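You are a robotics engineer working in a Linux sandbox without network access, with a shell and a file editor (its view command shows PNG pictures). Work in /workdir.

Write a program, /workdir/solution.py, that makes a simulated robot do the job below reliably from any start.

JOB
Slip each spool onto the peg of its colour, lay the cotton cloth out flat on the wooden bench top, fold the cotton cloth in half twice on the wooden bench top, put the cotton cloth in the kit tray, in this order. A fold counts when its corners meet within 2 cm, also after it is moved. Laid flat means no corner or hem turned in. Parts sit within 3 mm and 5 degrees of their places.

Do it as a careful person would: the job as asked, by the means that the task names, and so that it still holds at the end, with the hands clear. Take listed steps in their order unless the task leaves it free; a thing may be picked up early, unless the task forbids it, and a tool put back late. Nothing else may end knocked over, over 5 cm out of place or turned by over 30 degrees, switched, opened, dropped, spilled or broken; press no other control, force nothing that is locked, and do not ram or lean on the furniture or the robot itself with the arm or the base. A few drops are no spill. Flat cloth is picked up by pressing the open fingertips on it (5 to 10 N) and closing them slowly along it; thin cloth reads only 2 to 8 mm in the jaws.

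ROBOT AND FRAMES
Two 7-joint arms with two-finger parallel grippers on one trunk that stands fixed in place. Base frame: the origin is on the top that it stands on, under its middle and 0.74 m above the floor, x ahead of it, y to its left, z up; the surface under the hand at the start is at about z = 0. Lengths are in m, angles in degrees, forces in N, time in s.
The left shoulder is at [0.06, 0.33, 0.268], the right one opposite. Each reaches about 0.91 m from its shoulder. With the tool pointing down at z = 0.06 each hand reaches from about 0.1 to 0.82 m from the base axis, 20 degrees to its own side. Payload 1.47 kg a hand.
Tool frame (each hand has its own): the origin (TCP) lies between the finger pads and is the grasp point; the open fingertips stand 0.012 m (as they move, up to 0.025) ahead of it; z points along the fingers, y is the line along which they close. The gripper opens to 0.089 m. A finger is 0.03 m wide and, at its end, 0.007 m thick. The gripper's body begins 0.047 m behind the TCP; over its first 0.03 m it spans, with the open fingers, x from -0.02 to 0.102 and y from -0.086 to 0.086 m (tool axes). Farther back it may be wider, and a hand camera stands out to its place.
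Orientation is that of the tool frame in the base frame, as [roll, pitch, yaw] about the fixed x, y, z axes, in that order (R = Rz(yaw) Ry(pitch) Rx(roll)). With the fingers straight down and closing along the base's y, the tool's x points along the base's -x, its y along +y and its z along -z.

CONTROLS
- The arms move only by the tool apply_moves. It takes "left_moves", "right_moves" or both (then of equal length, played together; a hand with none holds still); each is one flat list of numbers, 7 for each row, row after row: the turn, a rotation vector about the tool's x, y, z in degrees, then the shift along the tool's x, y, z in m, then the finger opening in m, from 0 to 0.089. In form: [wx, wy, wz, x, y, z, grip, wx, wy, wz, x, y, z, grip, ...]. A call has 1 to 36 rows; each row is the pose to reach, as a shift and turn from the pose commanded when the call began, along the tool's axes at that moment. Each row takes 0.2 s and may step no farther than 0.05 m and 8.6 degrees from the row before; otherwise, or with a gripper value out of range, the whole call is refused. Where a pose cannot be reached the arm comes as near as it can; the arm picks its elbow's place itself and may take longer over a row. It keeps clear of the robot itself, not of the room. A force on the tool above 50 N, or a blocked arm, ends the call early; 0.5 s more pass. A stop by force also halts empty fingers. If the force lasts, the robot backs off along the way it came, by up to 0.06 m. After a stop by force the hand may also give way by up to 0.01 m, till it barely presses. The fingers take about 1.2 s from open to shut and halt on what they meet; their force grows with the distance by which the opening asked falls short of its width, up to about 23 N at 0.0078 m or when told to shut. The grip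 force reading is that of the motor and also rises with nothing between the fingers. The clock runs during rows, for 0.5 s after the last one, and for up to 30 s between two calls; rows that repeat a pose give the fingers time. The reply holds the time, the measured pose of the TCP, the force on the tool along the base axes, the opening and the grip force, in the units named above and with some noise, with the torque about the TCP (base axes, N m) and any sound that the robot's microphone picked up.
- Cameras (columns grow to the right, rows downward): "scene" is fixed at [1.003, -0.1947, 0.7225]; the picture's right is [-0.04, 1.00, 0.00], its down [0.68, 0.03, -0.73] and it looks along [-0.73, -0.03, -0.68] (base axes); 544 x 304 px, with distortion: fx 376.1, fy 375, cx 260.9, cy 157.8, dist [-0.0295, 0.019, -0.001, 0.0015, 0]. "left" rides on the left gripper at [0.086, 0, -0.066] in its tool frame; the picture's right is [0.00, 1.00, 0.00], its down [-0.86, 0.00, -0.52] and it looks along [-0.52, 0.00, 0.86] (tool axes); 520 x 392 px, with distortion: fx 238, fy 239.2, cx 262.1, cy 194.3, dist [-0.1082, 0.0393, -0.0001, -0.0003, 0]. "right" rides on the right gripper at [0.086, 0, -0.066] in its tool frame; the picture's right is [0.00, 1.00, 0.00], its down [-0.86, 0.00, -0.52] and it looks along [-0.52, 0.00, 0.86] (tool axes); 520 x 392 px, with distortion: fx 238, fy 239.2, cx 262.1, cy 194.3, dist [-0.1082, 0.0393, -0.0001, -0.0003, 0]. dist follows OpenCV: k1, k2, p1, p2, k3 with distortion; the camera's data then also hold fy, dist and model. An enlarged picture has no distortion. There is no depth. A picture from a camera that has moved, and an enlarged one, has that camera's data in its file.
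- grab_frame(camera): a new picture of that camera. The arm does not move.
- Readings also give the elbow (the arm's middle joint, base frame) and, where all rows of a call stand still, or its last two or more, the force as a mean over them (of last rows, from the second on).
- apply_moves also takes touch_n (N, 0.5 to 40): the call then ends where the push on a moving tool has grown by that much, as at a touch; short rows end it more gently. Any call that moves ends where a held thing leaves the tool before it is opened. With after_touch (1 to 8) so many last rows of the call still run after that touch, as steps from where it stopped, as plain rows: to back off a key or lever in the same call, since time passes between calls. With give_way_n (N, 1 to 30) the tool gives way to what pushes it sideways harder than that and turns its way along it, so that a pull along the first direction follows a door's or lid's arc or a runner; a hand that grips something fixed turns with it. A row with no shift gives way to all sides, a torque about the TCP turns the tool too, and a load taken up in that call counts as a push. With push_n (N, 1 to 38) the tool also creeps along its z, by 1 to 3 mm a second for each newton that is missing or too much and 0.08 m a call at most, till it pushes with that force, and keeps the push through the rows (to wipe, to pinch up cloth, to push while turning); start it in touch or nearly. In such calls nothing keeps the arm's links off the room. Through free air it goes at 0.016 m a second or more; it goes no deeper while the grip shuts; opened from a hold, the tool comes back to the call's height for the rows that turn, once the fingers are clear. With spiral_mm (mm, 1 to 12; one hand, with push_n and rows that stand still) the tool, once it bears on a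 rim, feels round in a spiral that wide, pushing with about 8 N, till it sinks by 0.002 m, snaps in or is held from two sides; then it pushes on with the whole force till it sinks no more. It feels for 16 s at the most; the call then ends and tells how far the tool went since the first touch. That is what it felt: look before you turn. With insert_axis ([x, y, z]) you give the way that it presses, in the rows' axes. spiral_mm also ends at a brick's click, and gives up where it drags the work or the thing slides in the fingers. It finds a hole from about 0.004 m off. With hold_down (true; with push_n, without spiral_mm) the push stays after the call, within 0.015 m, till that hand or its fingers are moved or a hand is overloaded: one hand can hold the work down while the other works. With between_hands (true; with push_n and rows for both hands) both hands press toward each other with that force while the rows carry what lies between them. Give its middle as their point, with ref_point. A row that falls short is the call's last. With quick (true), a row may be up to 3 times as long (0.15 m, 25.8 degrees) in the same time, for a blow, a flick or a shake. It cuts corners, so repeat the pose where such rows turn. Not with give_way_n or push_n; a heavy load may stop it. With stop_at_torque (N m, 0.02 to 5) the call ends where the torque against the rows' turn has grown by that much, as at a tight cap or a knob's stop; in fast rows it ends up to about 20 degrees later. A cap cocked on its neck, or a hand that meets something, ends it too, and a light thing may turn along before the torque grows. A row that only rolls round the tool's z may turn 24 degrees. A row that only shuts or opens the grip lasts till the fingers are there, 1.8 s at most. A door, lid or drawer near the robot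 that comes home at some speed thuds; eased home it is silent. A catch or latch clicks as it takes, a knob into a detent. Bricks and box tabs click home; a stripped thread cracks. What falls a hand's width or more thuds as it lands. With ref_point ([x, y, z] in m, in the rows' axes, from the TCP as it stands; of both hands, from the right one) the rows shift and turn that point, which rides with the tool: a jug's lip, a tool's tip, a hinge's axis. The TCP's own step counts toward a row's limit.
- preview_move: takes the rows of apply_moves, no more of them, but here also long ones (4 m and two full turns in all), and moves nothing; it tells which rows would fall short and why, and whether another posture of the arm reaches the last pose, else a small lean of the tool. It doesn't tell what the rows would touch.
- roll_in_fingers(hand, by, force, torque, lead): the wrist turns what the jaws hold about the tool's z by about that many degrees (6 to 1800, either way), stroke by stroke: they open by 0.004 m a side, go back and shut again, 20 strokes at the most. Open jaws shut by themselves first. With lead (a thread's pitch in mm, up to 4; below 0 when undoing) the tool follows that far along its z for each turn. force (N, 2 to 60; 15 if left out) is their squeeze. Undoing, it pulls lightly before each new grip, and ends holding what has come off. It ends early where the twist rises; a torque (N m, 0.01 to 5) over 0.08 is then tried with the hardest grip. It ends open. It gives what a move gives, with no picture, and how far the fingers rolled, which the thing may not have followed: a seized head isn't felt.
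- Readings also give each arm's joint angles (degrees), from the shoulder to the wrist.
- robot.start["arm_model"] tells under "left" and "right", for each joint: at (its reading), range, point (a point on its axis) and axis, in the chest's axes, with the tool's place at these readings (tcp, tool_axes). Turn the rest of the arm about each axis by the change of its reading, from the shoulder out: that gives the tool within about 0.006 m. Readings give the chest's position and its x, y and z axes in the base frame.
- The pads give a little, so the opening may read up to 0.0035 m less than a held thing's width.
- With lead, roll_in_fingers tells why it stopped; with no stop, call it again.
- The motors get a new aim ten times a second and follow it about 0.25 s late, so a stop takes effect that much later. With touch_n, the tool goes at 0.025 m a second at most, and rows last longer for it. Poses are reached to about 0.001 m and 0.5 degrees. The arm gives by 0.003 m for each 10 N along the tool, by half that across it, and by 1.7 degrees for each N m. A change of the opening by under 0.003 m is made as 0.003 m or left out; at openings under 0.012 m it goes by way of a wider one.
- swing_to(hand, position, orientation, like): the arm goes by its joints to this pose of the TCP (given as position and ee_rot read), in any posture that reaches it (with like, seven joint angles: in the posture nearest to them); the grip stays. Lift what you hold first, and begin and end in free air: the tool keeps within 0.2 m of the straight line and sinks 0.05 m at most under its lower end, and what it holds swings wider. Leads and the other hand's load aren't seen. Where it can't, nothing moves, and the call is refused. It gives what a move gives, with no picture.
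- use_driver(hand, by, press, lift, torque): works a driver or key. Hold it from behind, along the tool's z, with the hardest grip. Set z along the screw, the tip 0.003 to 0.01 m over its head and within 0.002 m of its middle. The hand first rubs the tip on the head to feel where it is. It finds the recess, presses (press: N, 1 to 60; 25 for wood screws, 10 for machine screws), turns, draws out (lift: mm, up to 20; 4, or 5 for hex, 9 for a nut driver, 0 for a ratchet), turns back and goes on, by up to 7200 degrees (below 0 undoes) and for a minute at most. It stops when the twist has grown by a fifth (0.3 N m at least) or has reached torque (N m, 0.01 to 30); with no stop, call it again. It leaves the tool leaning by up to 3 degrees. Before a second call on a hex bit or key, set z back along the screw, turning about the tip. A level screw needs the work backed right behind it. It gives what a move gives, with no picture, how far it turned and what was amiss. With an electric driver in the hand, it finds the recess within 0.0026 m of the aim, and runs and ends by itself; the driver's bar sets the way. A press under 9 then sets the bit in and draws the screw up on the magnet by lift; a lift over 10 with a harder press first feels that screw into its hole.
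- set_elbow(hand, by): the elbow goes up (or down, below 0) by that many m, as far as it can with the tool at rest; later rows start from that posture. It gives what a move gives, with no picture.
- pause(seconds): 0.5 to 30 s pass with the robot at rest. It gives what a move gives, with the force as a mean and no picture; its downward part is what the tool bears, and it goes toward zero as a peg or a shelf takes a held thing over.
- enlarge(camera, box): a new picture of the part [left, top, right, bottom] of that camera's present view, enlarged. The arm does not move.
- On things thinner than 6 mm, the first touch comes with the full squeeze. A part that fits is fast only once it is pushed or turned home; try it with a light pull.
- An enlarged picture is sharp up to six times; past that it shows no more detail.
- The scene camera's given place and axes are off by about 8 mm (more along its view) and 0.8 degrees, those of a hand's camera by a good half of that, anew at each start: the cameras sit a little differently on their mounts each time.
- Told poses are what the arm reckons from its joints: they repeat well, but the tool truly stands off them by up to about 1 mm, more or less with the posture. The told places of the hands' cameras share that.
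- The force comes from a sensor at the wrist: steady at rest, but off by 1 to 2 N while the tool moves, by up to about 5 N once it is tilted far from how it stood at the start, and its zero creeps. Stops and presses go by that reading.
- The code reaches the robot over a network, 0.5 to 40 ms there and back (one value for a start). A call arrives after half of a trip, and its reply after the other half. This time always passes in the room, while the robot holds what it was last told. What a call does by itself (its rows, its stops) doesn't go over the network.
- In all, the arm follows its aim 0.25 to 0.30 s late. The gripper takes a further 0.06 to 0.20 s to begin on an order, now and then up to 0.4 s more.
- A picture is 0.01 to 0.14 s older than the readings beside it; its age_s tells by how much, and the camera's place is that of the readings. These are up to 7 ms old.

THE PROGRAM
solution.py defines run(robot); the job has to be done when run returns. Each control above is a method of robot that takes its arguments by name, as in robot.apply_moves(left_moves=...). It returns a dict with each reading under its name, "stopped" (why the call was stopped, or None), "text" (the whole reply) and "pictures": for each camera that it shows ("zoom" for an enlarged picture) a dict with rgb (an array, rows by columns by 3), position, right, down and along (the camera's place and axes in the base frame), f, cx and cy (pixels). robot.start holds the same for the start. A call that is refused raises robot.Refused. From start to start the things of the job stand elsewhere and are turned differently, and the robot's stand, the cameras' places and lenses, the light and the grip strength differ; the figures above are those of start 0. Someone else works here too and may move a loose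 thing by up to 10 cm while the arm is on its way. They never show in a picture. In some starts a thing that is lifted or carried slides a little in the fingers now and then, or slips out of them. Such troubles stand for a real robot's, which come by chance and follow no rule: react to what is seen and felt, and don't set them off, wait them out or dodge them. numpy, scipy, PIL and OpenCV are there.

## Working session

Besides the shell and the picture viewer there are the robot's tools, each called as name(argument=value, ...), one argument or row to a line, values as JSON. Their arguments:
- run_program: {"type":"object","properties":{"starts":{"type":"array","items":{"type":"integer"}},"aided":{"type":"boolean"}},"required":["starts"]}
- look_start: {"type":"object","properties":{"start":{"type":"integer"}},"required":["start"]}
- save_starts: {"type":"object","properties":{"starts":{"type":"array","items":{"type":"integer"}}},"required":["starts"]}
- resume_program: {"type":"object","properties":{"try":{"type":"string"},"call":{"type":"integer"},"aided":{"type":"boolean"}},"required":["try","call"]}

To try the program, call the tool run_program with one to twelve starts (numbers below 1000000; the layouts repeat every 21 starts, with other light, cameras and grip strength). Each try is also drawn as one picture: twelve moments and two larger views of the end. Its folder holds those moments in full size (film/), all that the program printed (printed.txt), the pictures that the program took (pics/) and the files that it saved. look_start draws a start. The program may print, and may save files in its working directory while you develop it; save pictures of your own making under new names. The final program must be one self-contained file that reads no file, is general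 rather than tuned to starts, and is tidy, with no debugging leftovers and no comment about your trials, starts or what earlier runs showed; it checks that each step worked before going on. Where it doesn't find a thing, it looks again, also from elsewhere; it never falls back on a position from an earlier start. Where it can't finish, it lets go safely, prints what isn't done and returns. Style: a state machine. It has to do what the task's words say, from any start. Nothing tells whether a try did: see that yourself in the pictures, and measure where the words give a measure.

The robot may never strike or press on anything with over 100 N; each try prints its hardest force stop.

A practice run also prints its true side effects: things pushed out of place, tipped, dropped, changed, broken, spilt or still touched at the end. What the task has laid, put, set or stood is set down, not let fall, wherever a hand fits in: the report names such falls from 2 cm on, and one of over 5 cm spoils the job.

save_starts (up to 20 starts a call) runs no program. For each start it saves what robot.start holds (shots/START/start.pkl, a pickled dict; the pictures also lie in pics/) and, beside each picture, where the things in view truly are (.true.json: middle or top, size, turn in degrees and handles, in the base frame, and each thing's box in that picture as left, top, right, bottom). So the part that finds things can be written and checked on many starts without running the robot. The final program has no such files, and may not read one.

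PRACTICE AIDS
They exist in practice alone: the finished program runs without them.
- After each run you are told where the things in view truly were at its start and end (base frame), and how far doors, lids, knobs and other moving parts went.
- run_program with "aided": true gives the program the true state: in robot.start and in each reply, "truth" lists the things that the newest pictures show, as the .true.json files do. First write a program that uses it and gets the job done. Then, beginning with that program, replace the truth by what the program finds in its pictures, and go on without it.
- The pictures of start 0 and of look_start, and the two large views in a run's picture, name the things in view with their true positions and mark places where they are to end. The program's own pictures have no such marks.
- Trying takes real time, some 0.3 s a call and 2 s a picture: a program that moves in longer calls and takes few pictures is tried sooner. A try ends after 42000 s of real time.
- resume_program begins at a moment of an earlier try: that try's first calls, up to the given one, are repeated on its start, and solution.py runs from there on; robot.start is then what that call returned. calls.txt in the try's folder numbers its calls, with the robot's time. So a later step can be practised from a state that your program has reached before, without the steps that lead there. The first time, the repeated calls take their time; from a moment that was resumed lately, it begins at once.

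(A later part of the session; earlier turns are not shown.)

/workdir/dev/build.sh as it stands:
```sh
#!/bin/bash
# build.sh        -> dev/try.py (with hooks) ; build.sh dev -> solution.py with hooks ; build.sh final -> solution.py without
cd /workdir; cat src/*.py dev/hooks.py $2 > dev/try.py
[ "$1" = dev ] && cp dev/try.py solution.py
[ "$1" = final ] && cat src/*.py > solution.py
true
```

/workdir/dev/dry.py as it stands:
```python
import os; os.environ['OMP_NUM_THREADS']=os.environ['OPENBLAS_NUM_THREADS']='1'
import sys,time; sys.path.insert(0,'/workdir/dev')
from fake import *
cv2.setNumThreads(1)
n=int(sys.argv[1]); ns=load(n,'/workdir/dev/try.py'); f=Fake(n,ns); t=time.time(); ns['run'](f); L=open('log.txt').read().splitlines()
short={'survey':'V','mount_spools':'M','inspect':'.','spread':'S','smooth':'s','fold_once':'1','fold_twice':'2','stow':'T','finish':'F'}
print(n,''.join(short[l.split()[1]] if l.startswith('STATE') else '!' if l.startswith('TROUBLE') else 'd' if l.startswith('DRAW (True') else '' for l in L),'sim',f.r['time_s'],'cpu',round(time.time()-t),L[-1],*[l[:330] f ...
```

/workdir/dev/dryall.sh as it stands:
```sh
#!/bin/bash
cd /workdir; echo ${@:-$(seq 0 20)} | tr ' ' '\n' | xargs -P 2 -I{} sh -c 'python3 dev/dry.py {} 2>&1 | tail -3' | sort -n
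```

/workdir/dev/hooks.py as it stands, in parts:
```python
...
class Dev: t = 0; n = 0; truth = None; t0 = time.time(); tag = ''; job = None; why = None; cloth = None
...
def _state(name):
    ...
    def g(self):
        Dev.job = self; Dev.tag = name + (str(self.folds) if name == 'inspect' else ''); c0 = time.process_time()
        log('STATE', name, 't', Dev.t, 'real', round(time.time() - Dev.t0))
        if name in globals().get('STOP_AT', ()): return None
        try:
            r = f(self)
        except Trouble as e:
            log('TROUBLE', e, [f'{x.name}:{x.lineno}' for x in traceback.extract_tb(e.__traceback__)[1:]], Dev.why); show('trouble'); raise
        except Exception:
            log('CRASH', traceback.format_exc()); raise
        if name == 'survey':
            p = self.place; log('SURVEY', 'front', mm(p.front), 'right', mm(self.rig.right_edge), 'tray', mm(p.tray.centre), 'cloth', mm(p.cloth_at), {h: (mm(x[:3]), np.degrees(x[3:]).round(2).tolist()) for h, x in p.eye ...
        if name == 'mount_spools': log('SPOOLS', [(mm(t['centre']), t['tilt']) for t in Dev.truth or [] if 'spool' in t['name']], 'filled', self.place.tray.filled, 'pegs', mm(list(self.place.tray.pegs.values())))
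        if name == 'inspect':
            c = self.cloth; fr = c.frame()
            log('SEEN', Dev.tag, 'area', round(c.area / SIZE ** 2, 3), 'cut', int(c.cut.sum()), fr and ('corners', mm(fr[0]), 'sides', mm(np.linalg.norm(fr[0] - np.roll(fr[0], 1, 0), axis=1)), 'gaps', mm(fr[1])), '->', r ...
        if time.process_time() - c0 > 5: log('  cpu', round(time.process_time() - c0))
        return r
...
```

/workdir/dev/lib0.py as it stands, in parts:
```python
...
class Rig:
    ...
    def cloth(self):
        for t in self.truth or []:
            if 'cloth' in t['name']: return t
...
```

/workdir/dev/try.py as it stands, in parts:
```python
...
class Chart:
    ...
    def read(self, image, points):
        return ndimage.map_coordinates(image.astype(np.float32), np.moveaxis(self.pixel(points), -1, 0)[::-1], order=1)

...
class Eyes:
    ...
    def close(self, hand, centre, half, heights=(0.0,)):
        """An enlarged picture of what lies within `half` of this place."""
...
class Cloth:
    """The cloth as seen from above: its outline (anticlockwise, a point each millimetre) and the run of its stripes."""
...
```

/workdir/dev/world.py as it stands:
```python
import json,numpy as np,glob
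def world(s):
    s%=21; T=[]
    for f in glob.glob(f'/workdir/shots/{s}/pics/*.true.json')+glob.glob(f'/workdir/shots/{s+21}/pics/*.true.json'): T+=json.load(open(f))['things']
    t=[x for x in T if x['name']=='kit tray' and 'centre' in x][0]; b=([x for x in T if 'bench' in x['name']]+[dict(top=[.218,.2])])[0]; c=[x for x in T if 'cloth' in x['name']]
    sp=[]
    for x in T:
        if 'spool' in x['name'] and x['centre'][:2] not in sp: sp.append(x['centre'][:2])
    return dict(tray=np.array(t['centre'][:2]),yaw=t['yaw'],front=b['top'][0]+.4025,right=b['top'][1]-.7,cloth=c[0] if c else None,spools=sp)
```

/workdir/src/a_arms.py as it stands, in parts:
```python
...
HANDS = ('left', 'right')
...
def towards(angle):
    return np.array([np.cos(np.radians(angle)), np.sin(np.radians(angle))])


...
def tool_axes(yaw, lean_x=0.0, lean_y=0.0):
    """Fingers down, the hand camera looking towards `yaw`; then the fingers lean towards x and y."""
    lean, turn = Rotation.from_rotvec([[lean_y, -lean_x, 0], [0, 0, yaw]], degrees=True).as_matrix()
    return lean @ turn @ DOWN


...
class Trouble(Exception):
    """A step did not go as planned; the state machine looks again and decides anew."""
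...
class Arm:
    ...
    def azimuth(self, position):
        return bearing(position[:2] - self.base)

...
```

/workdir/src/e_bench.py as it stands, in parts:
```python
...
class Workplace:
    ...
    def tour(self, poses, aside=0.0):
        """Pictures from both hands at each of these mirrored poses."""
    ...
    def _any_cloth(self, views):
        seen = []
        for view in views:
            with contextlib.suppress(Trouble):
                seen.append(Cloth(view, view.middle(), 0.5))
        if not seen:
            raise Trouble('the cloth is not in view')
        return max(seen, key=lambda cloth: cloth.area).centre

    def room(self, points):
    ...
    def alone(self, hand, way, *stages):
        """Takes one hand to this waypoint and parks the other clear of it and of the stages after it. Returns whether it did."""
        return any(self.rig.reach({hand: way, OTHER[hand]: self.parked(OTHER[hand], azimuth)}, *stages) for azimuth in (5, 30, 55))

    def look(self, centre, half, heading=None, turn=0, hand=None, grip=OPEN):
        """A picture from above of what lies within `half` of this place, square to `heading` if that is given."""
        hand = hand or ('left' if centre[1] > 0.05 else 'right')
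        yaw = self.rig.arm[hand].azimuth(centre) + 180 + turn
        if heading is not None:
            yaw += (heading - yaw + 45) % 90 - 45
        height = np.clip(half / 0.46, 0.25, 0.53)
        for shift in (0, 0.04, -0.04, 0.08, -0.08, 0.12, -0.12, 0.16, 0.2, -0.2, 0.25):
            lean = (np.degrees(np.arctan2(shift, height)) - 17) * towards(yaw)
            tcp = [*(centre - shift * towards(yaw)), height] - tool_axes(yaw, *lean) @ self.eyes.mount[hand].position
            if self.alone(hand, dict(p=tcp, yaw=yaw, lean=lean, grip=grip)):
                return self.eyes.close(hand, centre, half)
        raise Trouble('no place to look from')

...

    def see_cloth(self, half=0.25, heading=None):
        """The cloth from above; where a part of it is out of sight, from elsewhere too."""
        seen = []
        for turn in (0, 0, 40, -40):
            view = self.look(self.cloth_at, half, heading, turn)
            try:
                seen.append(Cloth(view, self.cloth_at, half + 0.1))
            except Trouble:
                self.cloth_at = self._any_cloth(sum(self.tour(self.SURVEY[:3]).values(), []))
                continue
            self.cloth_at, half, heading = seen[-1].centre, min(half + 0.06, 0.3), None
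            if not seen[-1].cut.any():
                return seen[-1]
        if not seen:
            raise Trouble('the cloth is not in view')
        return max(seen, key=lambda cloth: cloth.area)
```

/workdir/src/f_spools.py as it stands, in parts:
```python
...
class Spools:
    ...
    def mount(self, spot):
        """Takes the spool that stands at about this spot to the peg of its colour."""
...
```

```bash
cd /workdir; cat src/b_sight.py
```

```text
# ---------------------------------------------------------------- pictures

class View:
    """A picture with the place of its camera. Its colours are scaled so that the bench's wood is (1, 1, 1).

    `fix` is the mounting error of the camera: a shift and a rotation vector in the frame of the tool.
    """

    def __init__(self, picture, tool, wood, fix=np.zeros(6)):
        self.picture, self.tool, self.wood = picture, tool, wood
        self.rgb = ((picture['rgb'] + 4.0) / wood).astype(np.float32)
        turn = tool @ Rotation.from_rotvec(fix[3:]).as_matrix() @ tool.T
        self.position = np.array(picture['position']) + tool @ fix[:3]
        self.axes = turn @ np.array([picture['right'], picture['down'], picture['along']], float).T
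        self.matrix = np.array([[picture['f'], 0, picture['cx']], [0, picture.get('fy', picture['f']), picture['cy']], [0, 0, 1.0]])
        self.lens = np.array(picture.get('dist', np.zeros(5)), float)

    def placed(self, position, axes):
        other = copy.copy(self)
        other.position, other.axes = position, axes
        return other

    def refixed(self, fix):
        plain = np.array([self.picture[k] for k in ('right', 'down', 'along')], float).T
        return self.placed(self.picture['position'] + self.tool @ fix[:3],
                           self.tool @ Rotation.from_rotvec(fix[3:]).as_matrix() @ self.tool.T @ plain)

    def project(self, points):
        seen = (np.asarray(points, float) - self.position) @ self.axes
        flat = seen[..., :2] / np.maximum(seen[..., 2:], 1e-3)
        x, y = np.moveaxis(np.clip(flat, -2, 2), -1, 0)
        k1, k2, p1, p2, k3 = self.lens
        r2 = x * x + y * y
        gain = 1 + r2 * (k1 + r2 * (k2 + r2 * k3))
        bent = np.stack([x * gain + 2 * p1 * x * y + p2 * (r2 + 2 * x * x), y * gain + p1 * (r2 + 2 * y * y) + 2 * p2 * x * y], -1)
        return bent * self.matrix.diagonal()[:2] + self.matrix[:2, 2]

    def ground(self, pixels):
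        flat = cv2.undistortPoints(np.asarray(pixels, float).reshape(-1, 1, 2), self.matrix, self.lens)[:, 0]
        rays = np.c_[flat, np.ones(len(flat))] @ self.axes.T
        return self.position[:2] - rays[:, :2] * self.position[2] / np.minimum(rays[:, 2:], -1e-3)

    def middle(self):
        return self.ground([self.matrix[0, 2], 0.7 * self.matrix[1, 2]])[0]

    def sample(self, places, z):
        """The colours at these places (rows by columns by 2) and heights, and which of them are in the picture."""
        pixels = self.project(np.dstack([places, np.broadcast_to(z, places.shape[:2])])).astype(np.float32)
        inside = np.all((pixels > 2) & (pixels < np.array(self.rgb.shape[1::-1]) - 3), axis=-1)
        rgb = cv2.remap(self.rgb, pixels[..., 0], pixels[..., 1], cv2.INTER_CUBIC)
        return np.where(inside[..., None], np.maximum(rgb, 0.02), np.float32(1)), inside


class Chart:
    """A raster over the bench: columns run along `heading`, rows along the direction 90 degrees to its left."""

    def __init__(self, centre, half, step, heading=0.0):
        self.centre, self.step = np.array(centre[:2], float), step
        self.axes = np.array([towards(heading), towards(heading + 90)])
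        self.middle = np.round(np.broadcast_to(half, 2) / step)
        columns, rows = np.meshgrid(*(np.arange(2 * m + 1) for m in self.middle))
        self.points = self.place(np.stack([columns, rows], -1))

    def place(self, pixels):
        return self.centre + (np.asarray(pixels) - self.middle) * self.step @ self.axes

    def pixel(self, points):
        return (np.asarray(points) - self.centre) @ self.axes.T / self.step + self.middle

    def read(self, image, points):
        return ndimage.map_coordinates(image.astype(np.float32), np.moveaxis(self.pixel(points), -1, 0)[::-1], order=1)

    def ring_mean(self, image, inner, outer):
        span = np.arange(-int(outer / self.step), int(outer / self.step) + 1) * self.step
        radius = np.hypot(span, span[:, None])
        ring = (radius >= inner) & (radius <= outer)
        return cv2.filter2D(image.astype(np.float32), -1, ring / ring.sum())

    def peaks(self, score, least, apart):
        best = (score > least) & (score == ndimage.maximum_filter(score, 2 * int(apart / self.step) + 1))
        found = []
        for point in self.points[best][np.argsort(-score[best])]:
            if all(dist(point, other) > apart for other in found):
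                found.append(point)
        return found


def blur(image, sigma):
    return cv2.GaussianBlur(image.astype(np.float32), (0, 0), sigma)


def disc(radius):
    return cv2.getStructuringElement(cv2.MORPH_ELLIPSE, (2 * int(radius) + 1,) * 2)


def tint(rgb):
    return np.log(rgb[..., ::2] / rgb[..., 1:2])


def off_tint(rgb, wanted):
    return np.linalg.norm(tint(rgb) - wanted, axis=-1)


def is_wood(rgb):
    return (off_tint(rgb, (0, 0)) < 0.17) & (rgb[..., 1] > 0.4)


def wood_colour(rgb):
    """The colour of the wood in a raw picture, or None if there is too little of it."""
    red, green, blue = np.moveaxis(blur(rgb, 1.5), -1, 0)
    wood = (red > 1.12 * blue) & (red > 1.02 * green) & (red < 1.5 * green) & (blue > 0.5 * red) & (red > 70) & (red < 250)
    return np.median(rgb[wood], axis=0) + 4.0 if wood.mean() > 0.2 else None


def wood_grain(chart, view):
    """The fine pattern of the wood as seen on the bench's plane, and where there is wood."""
    rgb, inside = view.sample(chart.points, 0.0)
    wood = cv2.erode((inside & is_wood(blur(rgb, 1))).astype(np.uint8), disc(2)).astype(np.float32)
    light = np.log(rgb[..., 1:].mean(-1))
    grain = (blur(light, 0.8) - blur(light * wood, 4) / (blur(wood, 4) + 1e-6)) * wood
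    return np.clip(grain, -0.04, 0.04), wood > 0


def match_grain(chart, first, second, reach, size=14):
    """Patches of wood seen in both pictures: their places in each, and how firmly the grain pins them down."""
    (a, in_a), (b, in_b) = first, second
    both = cv2.blur((in_a & in_b).astype(np.float32), (2 * size + 1,) * 2)
    edge, found = size + reach, []
    for row, column in itertools.product(*(range(edge, length - edge, size) for length in a.shape)):
        if both[row, column] < 0.9:
            continue
        patch = a[row - size:row + size + 1, column - size:column + size + 1]
        score = cv2.matchTemplate(b[row - edge:row + edge + 1, column - edge:column + edge + 1], patch, cv2.TM_CCOEFF_NORMED)
        i, j = np.unravel_index(score.argmax(), score.shape)
        if score[i, j] < 0.55 or not (0 < i < 2 * reach and 0 < j < 2 * reach):
            continue
        s = score[i - 1:i + 2, j - 1:j + 2].astype(float)
        cross = (s[2, 2] + s[0, 0] - s[2, 0] - s[0, 2]) / 4
        peak = -np.array([[s[1, 0] + s[1, 2] - 2 * s[1, 1], cross], [cross, s[0, 1] + s[2, 1] - 2 * s[1, 1]]])
        if np.linalg.eigvalsh(peak)[0] > 0.005:
            shift = np.linalg.solve(peak, [(s[1, 2] - s[1, 0]) / 2, (s[2, 1] - s[0, 1]) / 2]) + [j - reach, i - reach]
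            found.append(([*chart.place([column, row]), 0], [*chart.place([column, row] + shift), 0],
                          np.linalg.cholesky(peak / (1.05 - s[1, 1])) / chart.step))
    return found


def calibrate(views, chart, bare):
    """The mounting error that makes the bare wood look the same in all views of a hand camera, or None."""
    fix = np.zeros(6)
    for reach in (12, 6, 3):
        now = [view.refixed(fix) for view in views]
        grains = [(grain, wood & bare) for grain, wood in (wood_grain(chart, view) for view in now)]
        pairs = []
        for i, j in itertools.combinations(range(len(views)), 2):
            found = match_grain(chart, grains[i], grains[j], reach)
            if found:
                here, there, firm = map(np.array, zip(*found))
                pairs.append((i, j, now[i].project(here), now[j].project(there), firm))
        if not pairs:
            return None

        def misfit(guess):
            seen = [view.refixed(guess) for view in views]
            apart = [np.einsum('ni,nij->nj', seen[i].ground(a) - seen[j].ground(b), firm).ravel() for i, j, a, b, firm in pairs]
            return np.concatenate(apart + [guess / 0.04])

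        for scale in (0.2 * reach, 0.05 * reach):
            fix = optimize.least_squares(misfit, fix, loss='cauchy', f_scale=scale, x_scale=0.01, ftol=1e-5).x
    return fix if np.sum(np.abs(misfit(fix)).reshape(-1, 2).max(1) < 0.4) > 60 else None


def bench_edges(views, chart):
    """The front and the right edge of the bench: beyond them, the wood of the floor shifts from view to view."""
    alike, power = 0.0, 0.0
    for (a, in_a), (b, in_b) in itertools.combinations([wood_grain(chart, view) for view in views], 2):
        alike, power = alike + a * b, power + (a * a + b * b) / 2 * (in_a & in_b)
    vote = np.where(power > 0, blur(alike, 2) / (blur(power, 2) + 1e-9) - 0.4, -0.02)
    front, right = vote.shape[1] - 1, 0
    for _ in range(2):
        front = np.cumsum(vote[right:].sum(0)).argmax()
        right = len(vote) - 1 - np.cumsum(vote[::-1, :front].sum(1)).argmax()
    return chart.place([front, right]) + [-0.011, 0.015]


class Eyes:
    """The two hand cameras."""

    def __init__(self, rig):
        self.rig = rig
        self.fix = {hand: np.zeros(6) for hand in HANDS}
        self.wood, self.mount = {}, {}

    def _view(self, hand, picture):
        wood = wood_colour(picture['rgb'])
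        if wood is not None:
            self.wood[hand] = wood
        return View(picture, self.rig.axes(hand), self.wood.get(hand, np.array([205.0, 171.0, 140.0])), self.fix[hand])

    def wide(self, hand):
        view = self._view(hand, self.rig.call('grab_frame', camera=hand)['pictures'][hand])
        plain = view.refixed(np.zeros(6))
        self.mount[hand] = plain.placed(view.tool.T @ (plain.position - self.rig.position(hand)), view.tool.T @ plain.axes)
        return view

    def close(self, hand, centre, half, heights=(0.0,)):
        """An enlarged picture of what lies within `half` of this place."""
        mount, tool = self.mount[hand], self.rig.axes(hand)
        camera = mount.placed(self.rig.position(hand) + tool @ mount.position, tool @ mount.axes)
        pixels = camera.project([[*(centre[:2] + half * towards(a)), z] for a in range(0, 360, 30) for z in heights])
        frame = np.array(mount.rgb.shape[1::-1])
        size = frame * np.clip((np.ptp(pixels, axis=0) / frame).max(), 0.17, 1.0)
        corner = np.clip((pixels.min(0) + pixels.max(0) - size) / 2, 0, frame - size)
        if size[0] > 0.85 * frame[0]:
            return self.wide(hand)
        box = [int(v) for v in (*corner, *(corner + size))]
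        return self._view(hand, self.rig.call('enlarge', camera=hand, box=box)['pictures']['zoom'])
```

```bash
cd /workdir; python3 - <<'E'
s=open('src/e_bench.py').read()
old=s[s.index("        hand = hand or ('left' if centre[1]"):s.index("        raise Trouble('no place to look from')")]
new='''        hands = [hand] if hand else HANDS if centre[1] > 0.05 else HANDS[::-1]
        height = np.clip(half / 0.46, 0.25, 0.53)
        for hand, shift in itertools.product(hands, (0, 0.04, -0.04, 0.08, -0.08, 0.12, -0.12, 0.16, -0.16, 0.2, -0.2, 0.25, -0.25)):
            yaw = self.rig.arm[hand].azimuth(centre) + 180 + turn
            if heading is not None:
                yaw += (heading - yaw + 45) % 90 - 45
            lean = (np.degrees(np.arctan2(shift, height)) - 17) * towards(yaw)
            tcp = [*(centre - shift * towards(yaw)), height] - tool_axes(yaw, *lean) @ self.eyes.mount[hand].position
            if self.alone(hand, dict(p=tcp, yaw=yaw, lean=lean, grip=grip)):
                return self.eyes.close(hand, centre, half)
'''
s=s.replace(old,new)
old=s[s.index("        for turn in (0, 0, 40, -40):"):s.index("        if not seen:\n            raise Trouble('the cloth is not in view')\n        return max(seen, key=lambda cloth: cloth.area)\n",s.index("def see_cloth"))]
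new='''        for turn in (0, 0, 40, -40):
            try:
                seen.append(Cloth(self.look(self.cloth_at, half, heading, turn), self.cloth_at, half + 0.1))
            except Trouble:
                self.cloth_at, heading = self._any_cloth(sum(self.tour(self.SURVEY[:3]).values(), [])), None
                continue
            self.cloth_at, half, heading = seen[-1].centre, min(half + 0.06, 0.3), None
            if not seen[-1].cut.any():
                return seen[-1]
'''
s=s.replace(old,new)
open('src/e_bench.py','w').write(s)
E
dev/build.sh x; dev/dryall.sh 15 7 12 16 0 3; cat dev/fake.py
```

```text
0 VMM.Sd.S.s.1.2.T.F sim 258.9 cpu 27 The job is done.
3 VMM.S.s.1.2.T.F sim 229.0 cpu 20 The job is done.
7 VMM.S.s.1.2.T.F sim 243.3 cpu 17 The job is done.
12 VMM.S.s.1.2.T.F sim 227.8 cpu 21 The job is done.
15 VMM.S.s.1.2.T.F sim 245.0 cpu 17 The job is done.
16 VMM.S.s.1.2.T.F sim 240.3 cpu 19 The job is done.
# kinematic stand-in for the robot with a crude renderer and a scripted cloth, to catch errors offline
import pickle,numpy as np,json,glob,os,sys,cv2
from scipy.spatial.transform import Rotation
from world import world
WOOD=np.array([205.,171,140]); HANDS=('left','right')
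def tinted(t,g): return WOOD*g*np.exp([t[0],0,t[1]])
def tw(a): return np.array([np.cos(np.radians(a)),np.sin(np.radians(a))])
def perp(v): return np.array([-v[1],v[0]])
def unit(v): return v/np.linalg.norm(v)
class Fake:
    class Refused(Exception): pass
    def __init__(s,n,ns):
        s.start=pickle.load(open(f'/workdir/shots/{n}/start.pkl','rb')); s.ns=ns; s.w=w=world(n); s.rng=np.random.default_rng(n)
        s.r=dict(s.start); s.r['pictures']={}
        s.arm={h:ns['Arm'](h,s.start['arm_model'][h],np.array(s.start['chest position'])) for h in HANDS}
        t=cv2.GaussianBlur(s.rng.normal(size=(1200,1200)).astype(np.float32),(0,0),2.0); s.tex=1+0.035*t/t.std()
        u=tw(w['yaw']); v=perp(u); s.cols=list(ns['COLOURS'].values())
        s.pegs=[w['tray']+0.1275*v+a*u for a in (.09,.03,-.03,-.09)]
        sp=[]
        for p in w['spools']:
            if all(np.linalg.norm(np.subtract(p,q))>0.02 for q in sp): sp.append(np.array(p))
        s.spools=sp; s.held={h:None for h in HANDS}; s.lays=0; s.closed={}
        c=np.array(w['cloth']['own_corners'])[:,:2]; s.hem(c[2],c[3],0.13); s.log=[]
    def hem(s,a,b,depth):
        e=unit(b-a); n=perp(e); s.poly=np.array([a,b,b+n*0.06,(a+b)/2+n*depth*0.8,a+n*0.06]); s.origin=(a+b)/2; s.e=e
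    def rect(s,c,t,L,W,e,origin):
        p=perp(t); s.poly=np.array([c+t*L/2*i+p*W/2*j for i,j in ((1,-1),(1,1),(-1,1),(-1,-1))]); s.e=e; s.origin=origin
    def R(s,h): return Rotation.from_euler('xyz',s.r[h+'_ee_rot'],degrees=True).as_matrix()
    def P(s,h): return np.array(s.r[h+'_position'])
    def _set(s,h,p,R,q):
        s.r[h+'_position']=list(p); s.r[h+'_ee_rot']=list(Rotation.from_matrix(R).as_euler('xyz',degrees=True)); s.r[h+'_joint angles']=list(q)
    def swing_to(s,hand,position,orientation,like):
        s._set(hand,position,Rotation.from_euler('xyz',orientation,degrees=True).as_matrix(),like); s.r['time_s']=round(s.r['time_s']+3.5,1); return dict(s.r)
    def apply_moves(s,left_moves=None,right_moves=None,**o):
        tag=s.ns['Dev'].tag; before={h:(s.P(h),s.R(h)) for h in HANDS}; released=[]
        if left_moves and right_moves: assert len(left_moves)==len(right_moves)
        for h,m in (('left',left_moves),('right',right_moves)):
            if m is None: continue
            m=np.array(m).reshape(-1,7); p0=s.P(h); R0=s.R(h); q=np.array(s.r[h+'_joint angles']); pp,Rp=p0,R0; assert len(m)<=36
            if tag=='spread' and h=='left' and o.get('touch_n',9)<2: m=m.copy(); d=np.linalg.norm(p0-s.P('right')); m[:,3:6]*=(0.329-d)/(0.345-d)
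            for row in m:
                p=p0+R0@row[3:6]; R=R0@Rotation.from_rotvec(row[:3],degrees=True).as_matrix()
                assert np.linalg.norm(p-pp)<=0.05 and s.ns['turn_between'](R,Rp)<=8.6,('row too long',np.linalg.norm(p-pp),s.ns['turn_between'](R,Rp))
                q2=s.arm[h].inverse(q,p,R,steps=30,spare=0); q=q if q2 is None else q2; pp,Rp=p,R
            s._set(h,p,R,q); g=m[-1,6]; pad=(p+0.012*R[:,2])
            if g==0 and s.held[h] is None:
                k=[i for i,x in enumerate(s.spools) if np.linalg.norm(x-pad[:2])<0.01]
                s.held[h]=k[0] if k and tag=='mount_spools' else 'cloth'; s.closed[h]=pad[:2]
            elif g>0.01 and s.held[h] is not None:
                if s.held[h]=='cloth': released.append(h)
                else: s.spools[s.held[h]]=(before[h][0]+0.012*before[h][1][:,2])[:2]
                s.held[h]=None
            s.r[h+'_width']=g if s.held[h] is None else 0.004 if s.held[h]=='cloth' else 0.033; s.r[h+'_gripper_force']=22 if g==0 else 0
            if tag=='smooth' and 'push_n' in o and h=='left': c,t=s.flat; s.rect(c,t,0.355,0.355,perp(t),c)
        if released:
            mid=np.mean([before[h][0][:2] for h in released],axis=0); lean=unit(sum(before[h][1][:2,2] for h in released)+1e-9)
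            e=unit(before['left'][0][:2]-before['right'][0][:2]); t=perp(e)*np.sign(perp(e)@lean)
            if tag=='spread' and len(released)==2:
                s.lays+=1; c=mid-0.1*t; s.flat=c,t; s.rect(c-0.018*t,t,0.319,0.355,e,c)
                if s.lays<int(os.environ.get('LAYS',1)): p=s.poly; s.poly=np.array([p[0],p[1]-0.06*perp(t),p[1]-0.06*t,p[2],p[3]])
            elif tag=='spread':
                a,b=s.poly[:2].copy(); d=mid-s.closed[released[0]]; near=np.linalg.norm(a-s.closed[released[0]])<np.linalg.norm(b-s.closed[released[0]])
                if near: a=a+d; b=a+unit(b-a)*min(np.linalg.norm(b-a),0.28)
                else: b=b+d; a=b+unit(a-b)*min(np.linalg.norm(b-a),0.28)
                s.hem(a,b,0.16)
            elif tag=='fold_once': t=-t; c=mid-0.088*t; s.rect(c,t,0.177,0.355,e*np.sign(s.e@(s.closed['left']-s.closed['right'])),c)
            elif tag=='fold_twice':
                t=s.ns['Dev'].job.folding.lead; c=mid-0.082*t+0.009*e; s.rect(c,t,0.177,0.177,t,c)
            elif tag=='stow':
                d=s.ns['Dev'].job.place.tray.bay; t=tw(s.w['yaw']); s.rect(d,t,0.177,0.177,t,d)
        s.r['time_s']=round(s.r['time_s']+0.5+0.2*(len(left_moves or right_moves)//7),1); return dict(s.r)
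    def pause(s,seconds): return dict(s.r)
    def camera(s,h):
        R=s.R(h); return dict(position=s.P(h)+R@[0.086,0,-0.066],right=R@[0,1,0.],down=R@[-0.8562,0,-0.5167],along=R@[-0.5167,0,0.8562],f=238.,cx=262.1,cy=194.3)
    def render(s,c):
        X,Y=np.meshgrid((np.arange(520)-c['cx'])/c['f'],(np.arange(392)-c['cy'])/c['f']); ray=X[...,None]*c['right']+Y[...,None]*c['down']+c['along']
        k=-1/np.minimum(ray[...,2:],-1e-3); at=lambda z:c['position'][:2]+ray[...,:2]*k*(c['position'][2]-z)
        p=at(0); on=(p[...,0]<s.w['front']+0.011)&(p[...,1]>s.w['right']-0.015); q=np.where(on[...,None],p,at(-0.74)); q=((q+1.2)/0.002).astype(np.float32)
        im=cv2.remap(s.tex,q[...,0],q[...,1],cv2.INTER_LINEAR,borderMode=cv2.BORDER_WRAP)[...,None]*WOOD
        def disc(x,r,z,col):
            d=at(z)-x; im[d[...,0]**2+d[...,1]**2<r*r]=col
        for x,col in zip(s.pegs,s.cols): disc(x,0.021,0.007,tinted(col,0.5))
        p=at(0.003); inside=np.zeros(p.shape[:2],bool)
        for a,b in zip(s.poly,np.roll(s.poly,-1,0)):
            inside^=((a[1]>p[...,1])!=(b[1]>p[...,1]))&(p[...,0]<(b[0]-a[0])*(p[...,1]-a[1])/(b[1]-a[1]+1e-12)+a[0])
        white=np.cos(2*np.pi*((p-s.origin)@s.e-0.0045)/0.0236)>0.75
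        im[inside]=tinted((-0.45,0.65),0.55); im[inside&white]=tinted((-0.2,0.25),1.1)
        for i,x in enumerate(s.spools):
            if i in s.held.values(): continue
            for z in (0.008,0.016,0.024,0.032,0.04): disc(x,0.015,z,tinted(s.cols[i],0.5))
            disc(x,0.017,0.048,tinted((-0.1,0.02),1.2)); disc(x,0.005,0.048,WOOD*0.3)
        return dict(c,rgb=np.clip(cv2.GaussianBlur(im,(0,0),0.6)-4,0,255).astype(np.uint8))
    def grab_frame(s,camera): return dict(stopped=None,pictures={camera:s.render(s.camera(camera))})
    def enlarge(s,camera,box):
        c=s.camera(camera); k=520/(box[2]-box[0])/1.07; assert min(box)>=0 and box[2]<=520 and box[3]<=392
        c.update(f=238*k,cx=260+(c['cx']-(box[0]+box[2])/2)*k,cy=196+(c['cy']-(box[1]+box[3])/2)*k); return dict(stopped=None,pictures={'zoom':s.render(c)})
def load(n,path='/workdir/solution.py'):
    os.makedirs(f'/tmp/start{n}',exist_ok=True); os.chdir(f'/tmp/start{n}')
    ns={}; exec(compile(open(path).read(),path,'exec'),ns); return ns
```

```bash
cd /workdir; python3 - <<'E'
s=open('dev/hooks.py').read()
s=s.replace("        if name in globals().get('STOP_AT', ()): return None\n","        if name in globals().get('STOP_AT', ()) or time.time() - Dev.t0 > globals().get('MAX_REAL', 5400): return None\n")
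open('dev/hooks.py','w').write(s)
E
dev/build.sh dev; dev/dryall.sh 6
```

```text
6 VMM.Sd.S.s.1.2.T.F sim 265.4 cpu 20 The job is done.
```

```bash
cd /workdir; ls runs | tail -3; cmp solution.py dev/try.py && echo same; tail -3 /tmp/start6/log.txt
```

```text
026_start41
026_start62
026_start83
same
STATE finish t 264.3 real 20
  [159] t=265.4 l p=[0.4784, 0.3665, 0.27] o=[-175, 0, 0] F=[0.0, 0.0, 0.0] w=0.089 gf=0 j=[-1, -11, -4, 122, -1, 69, 1]  
The job is done.
```

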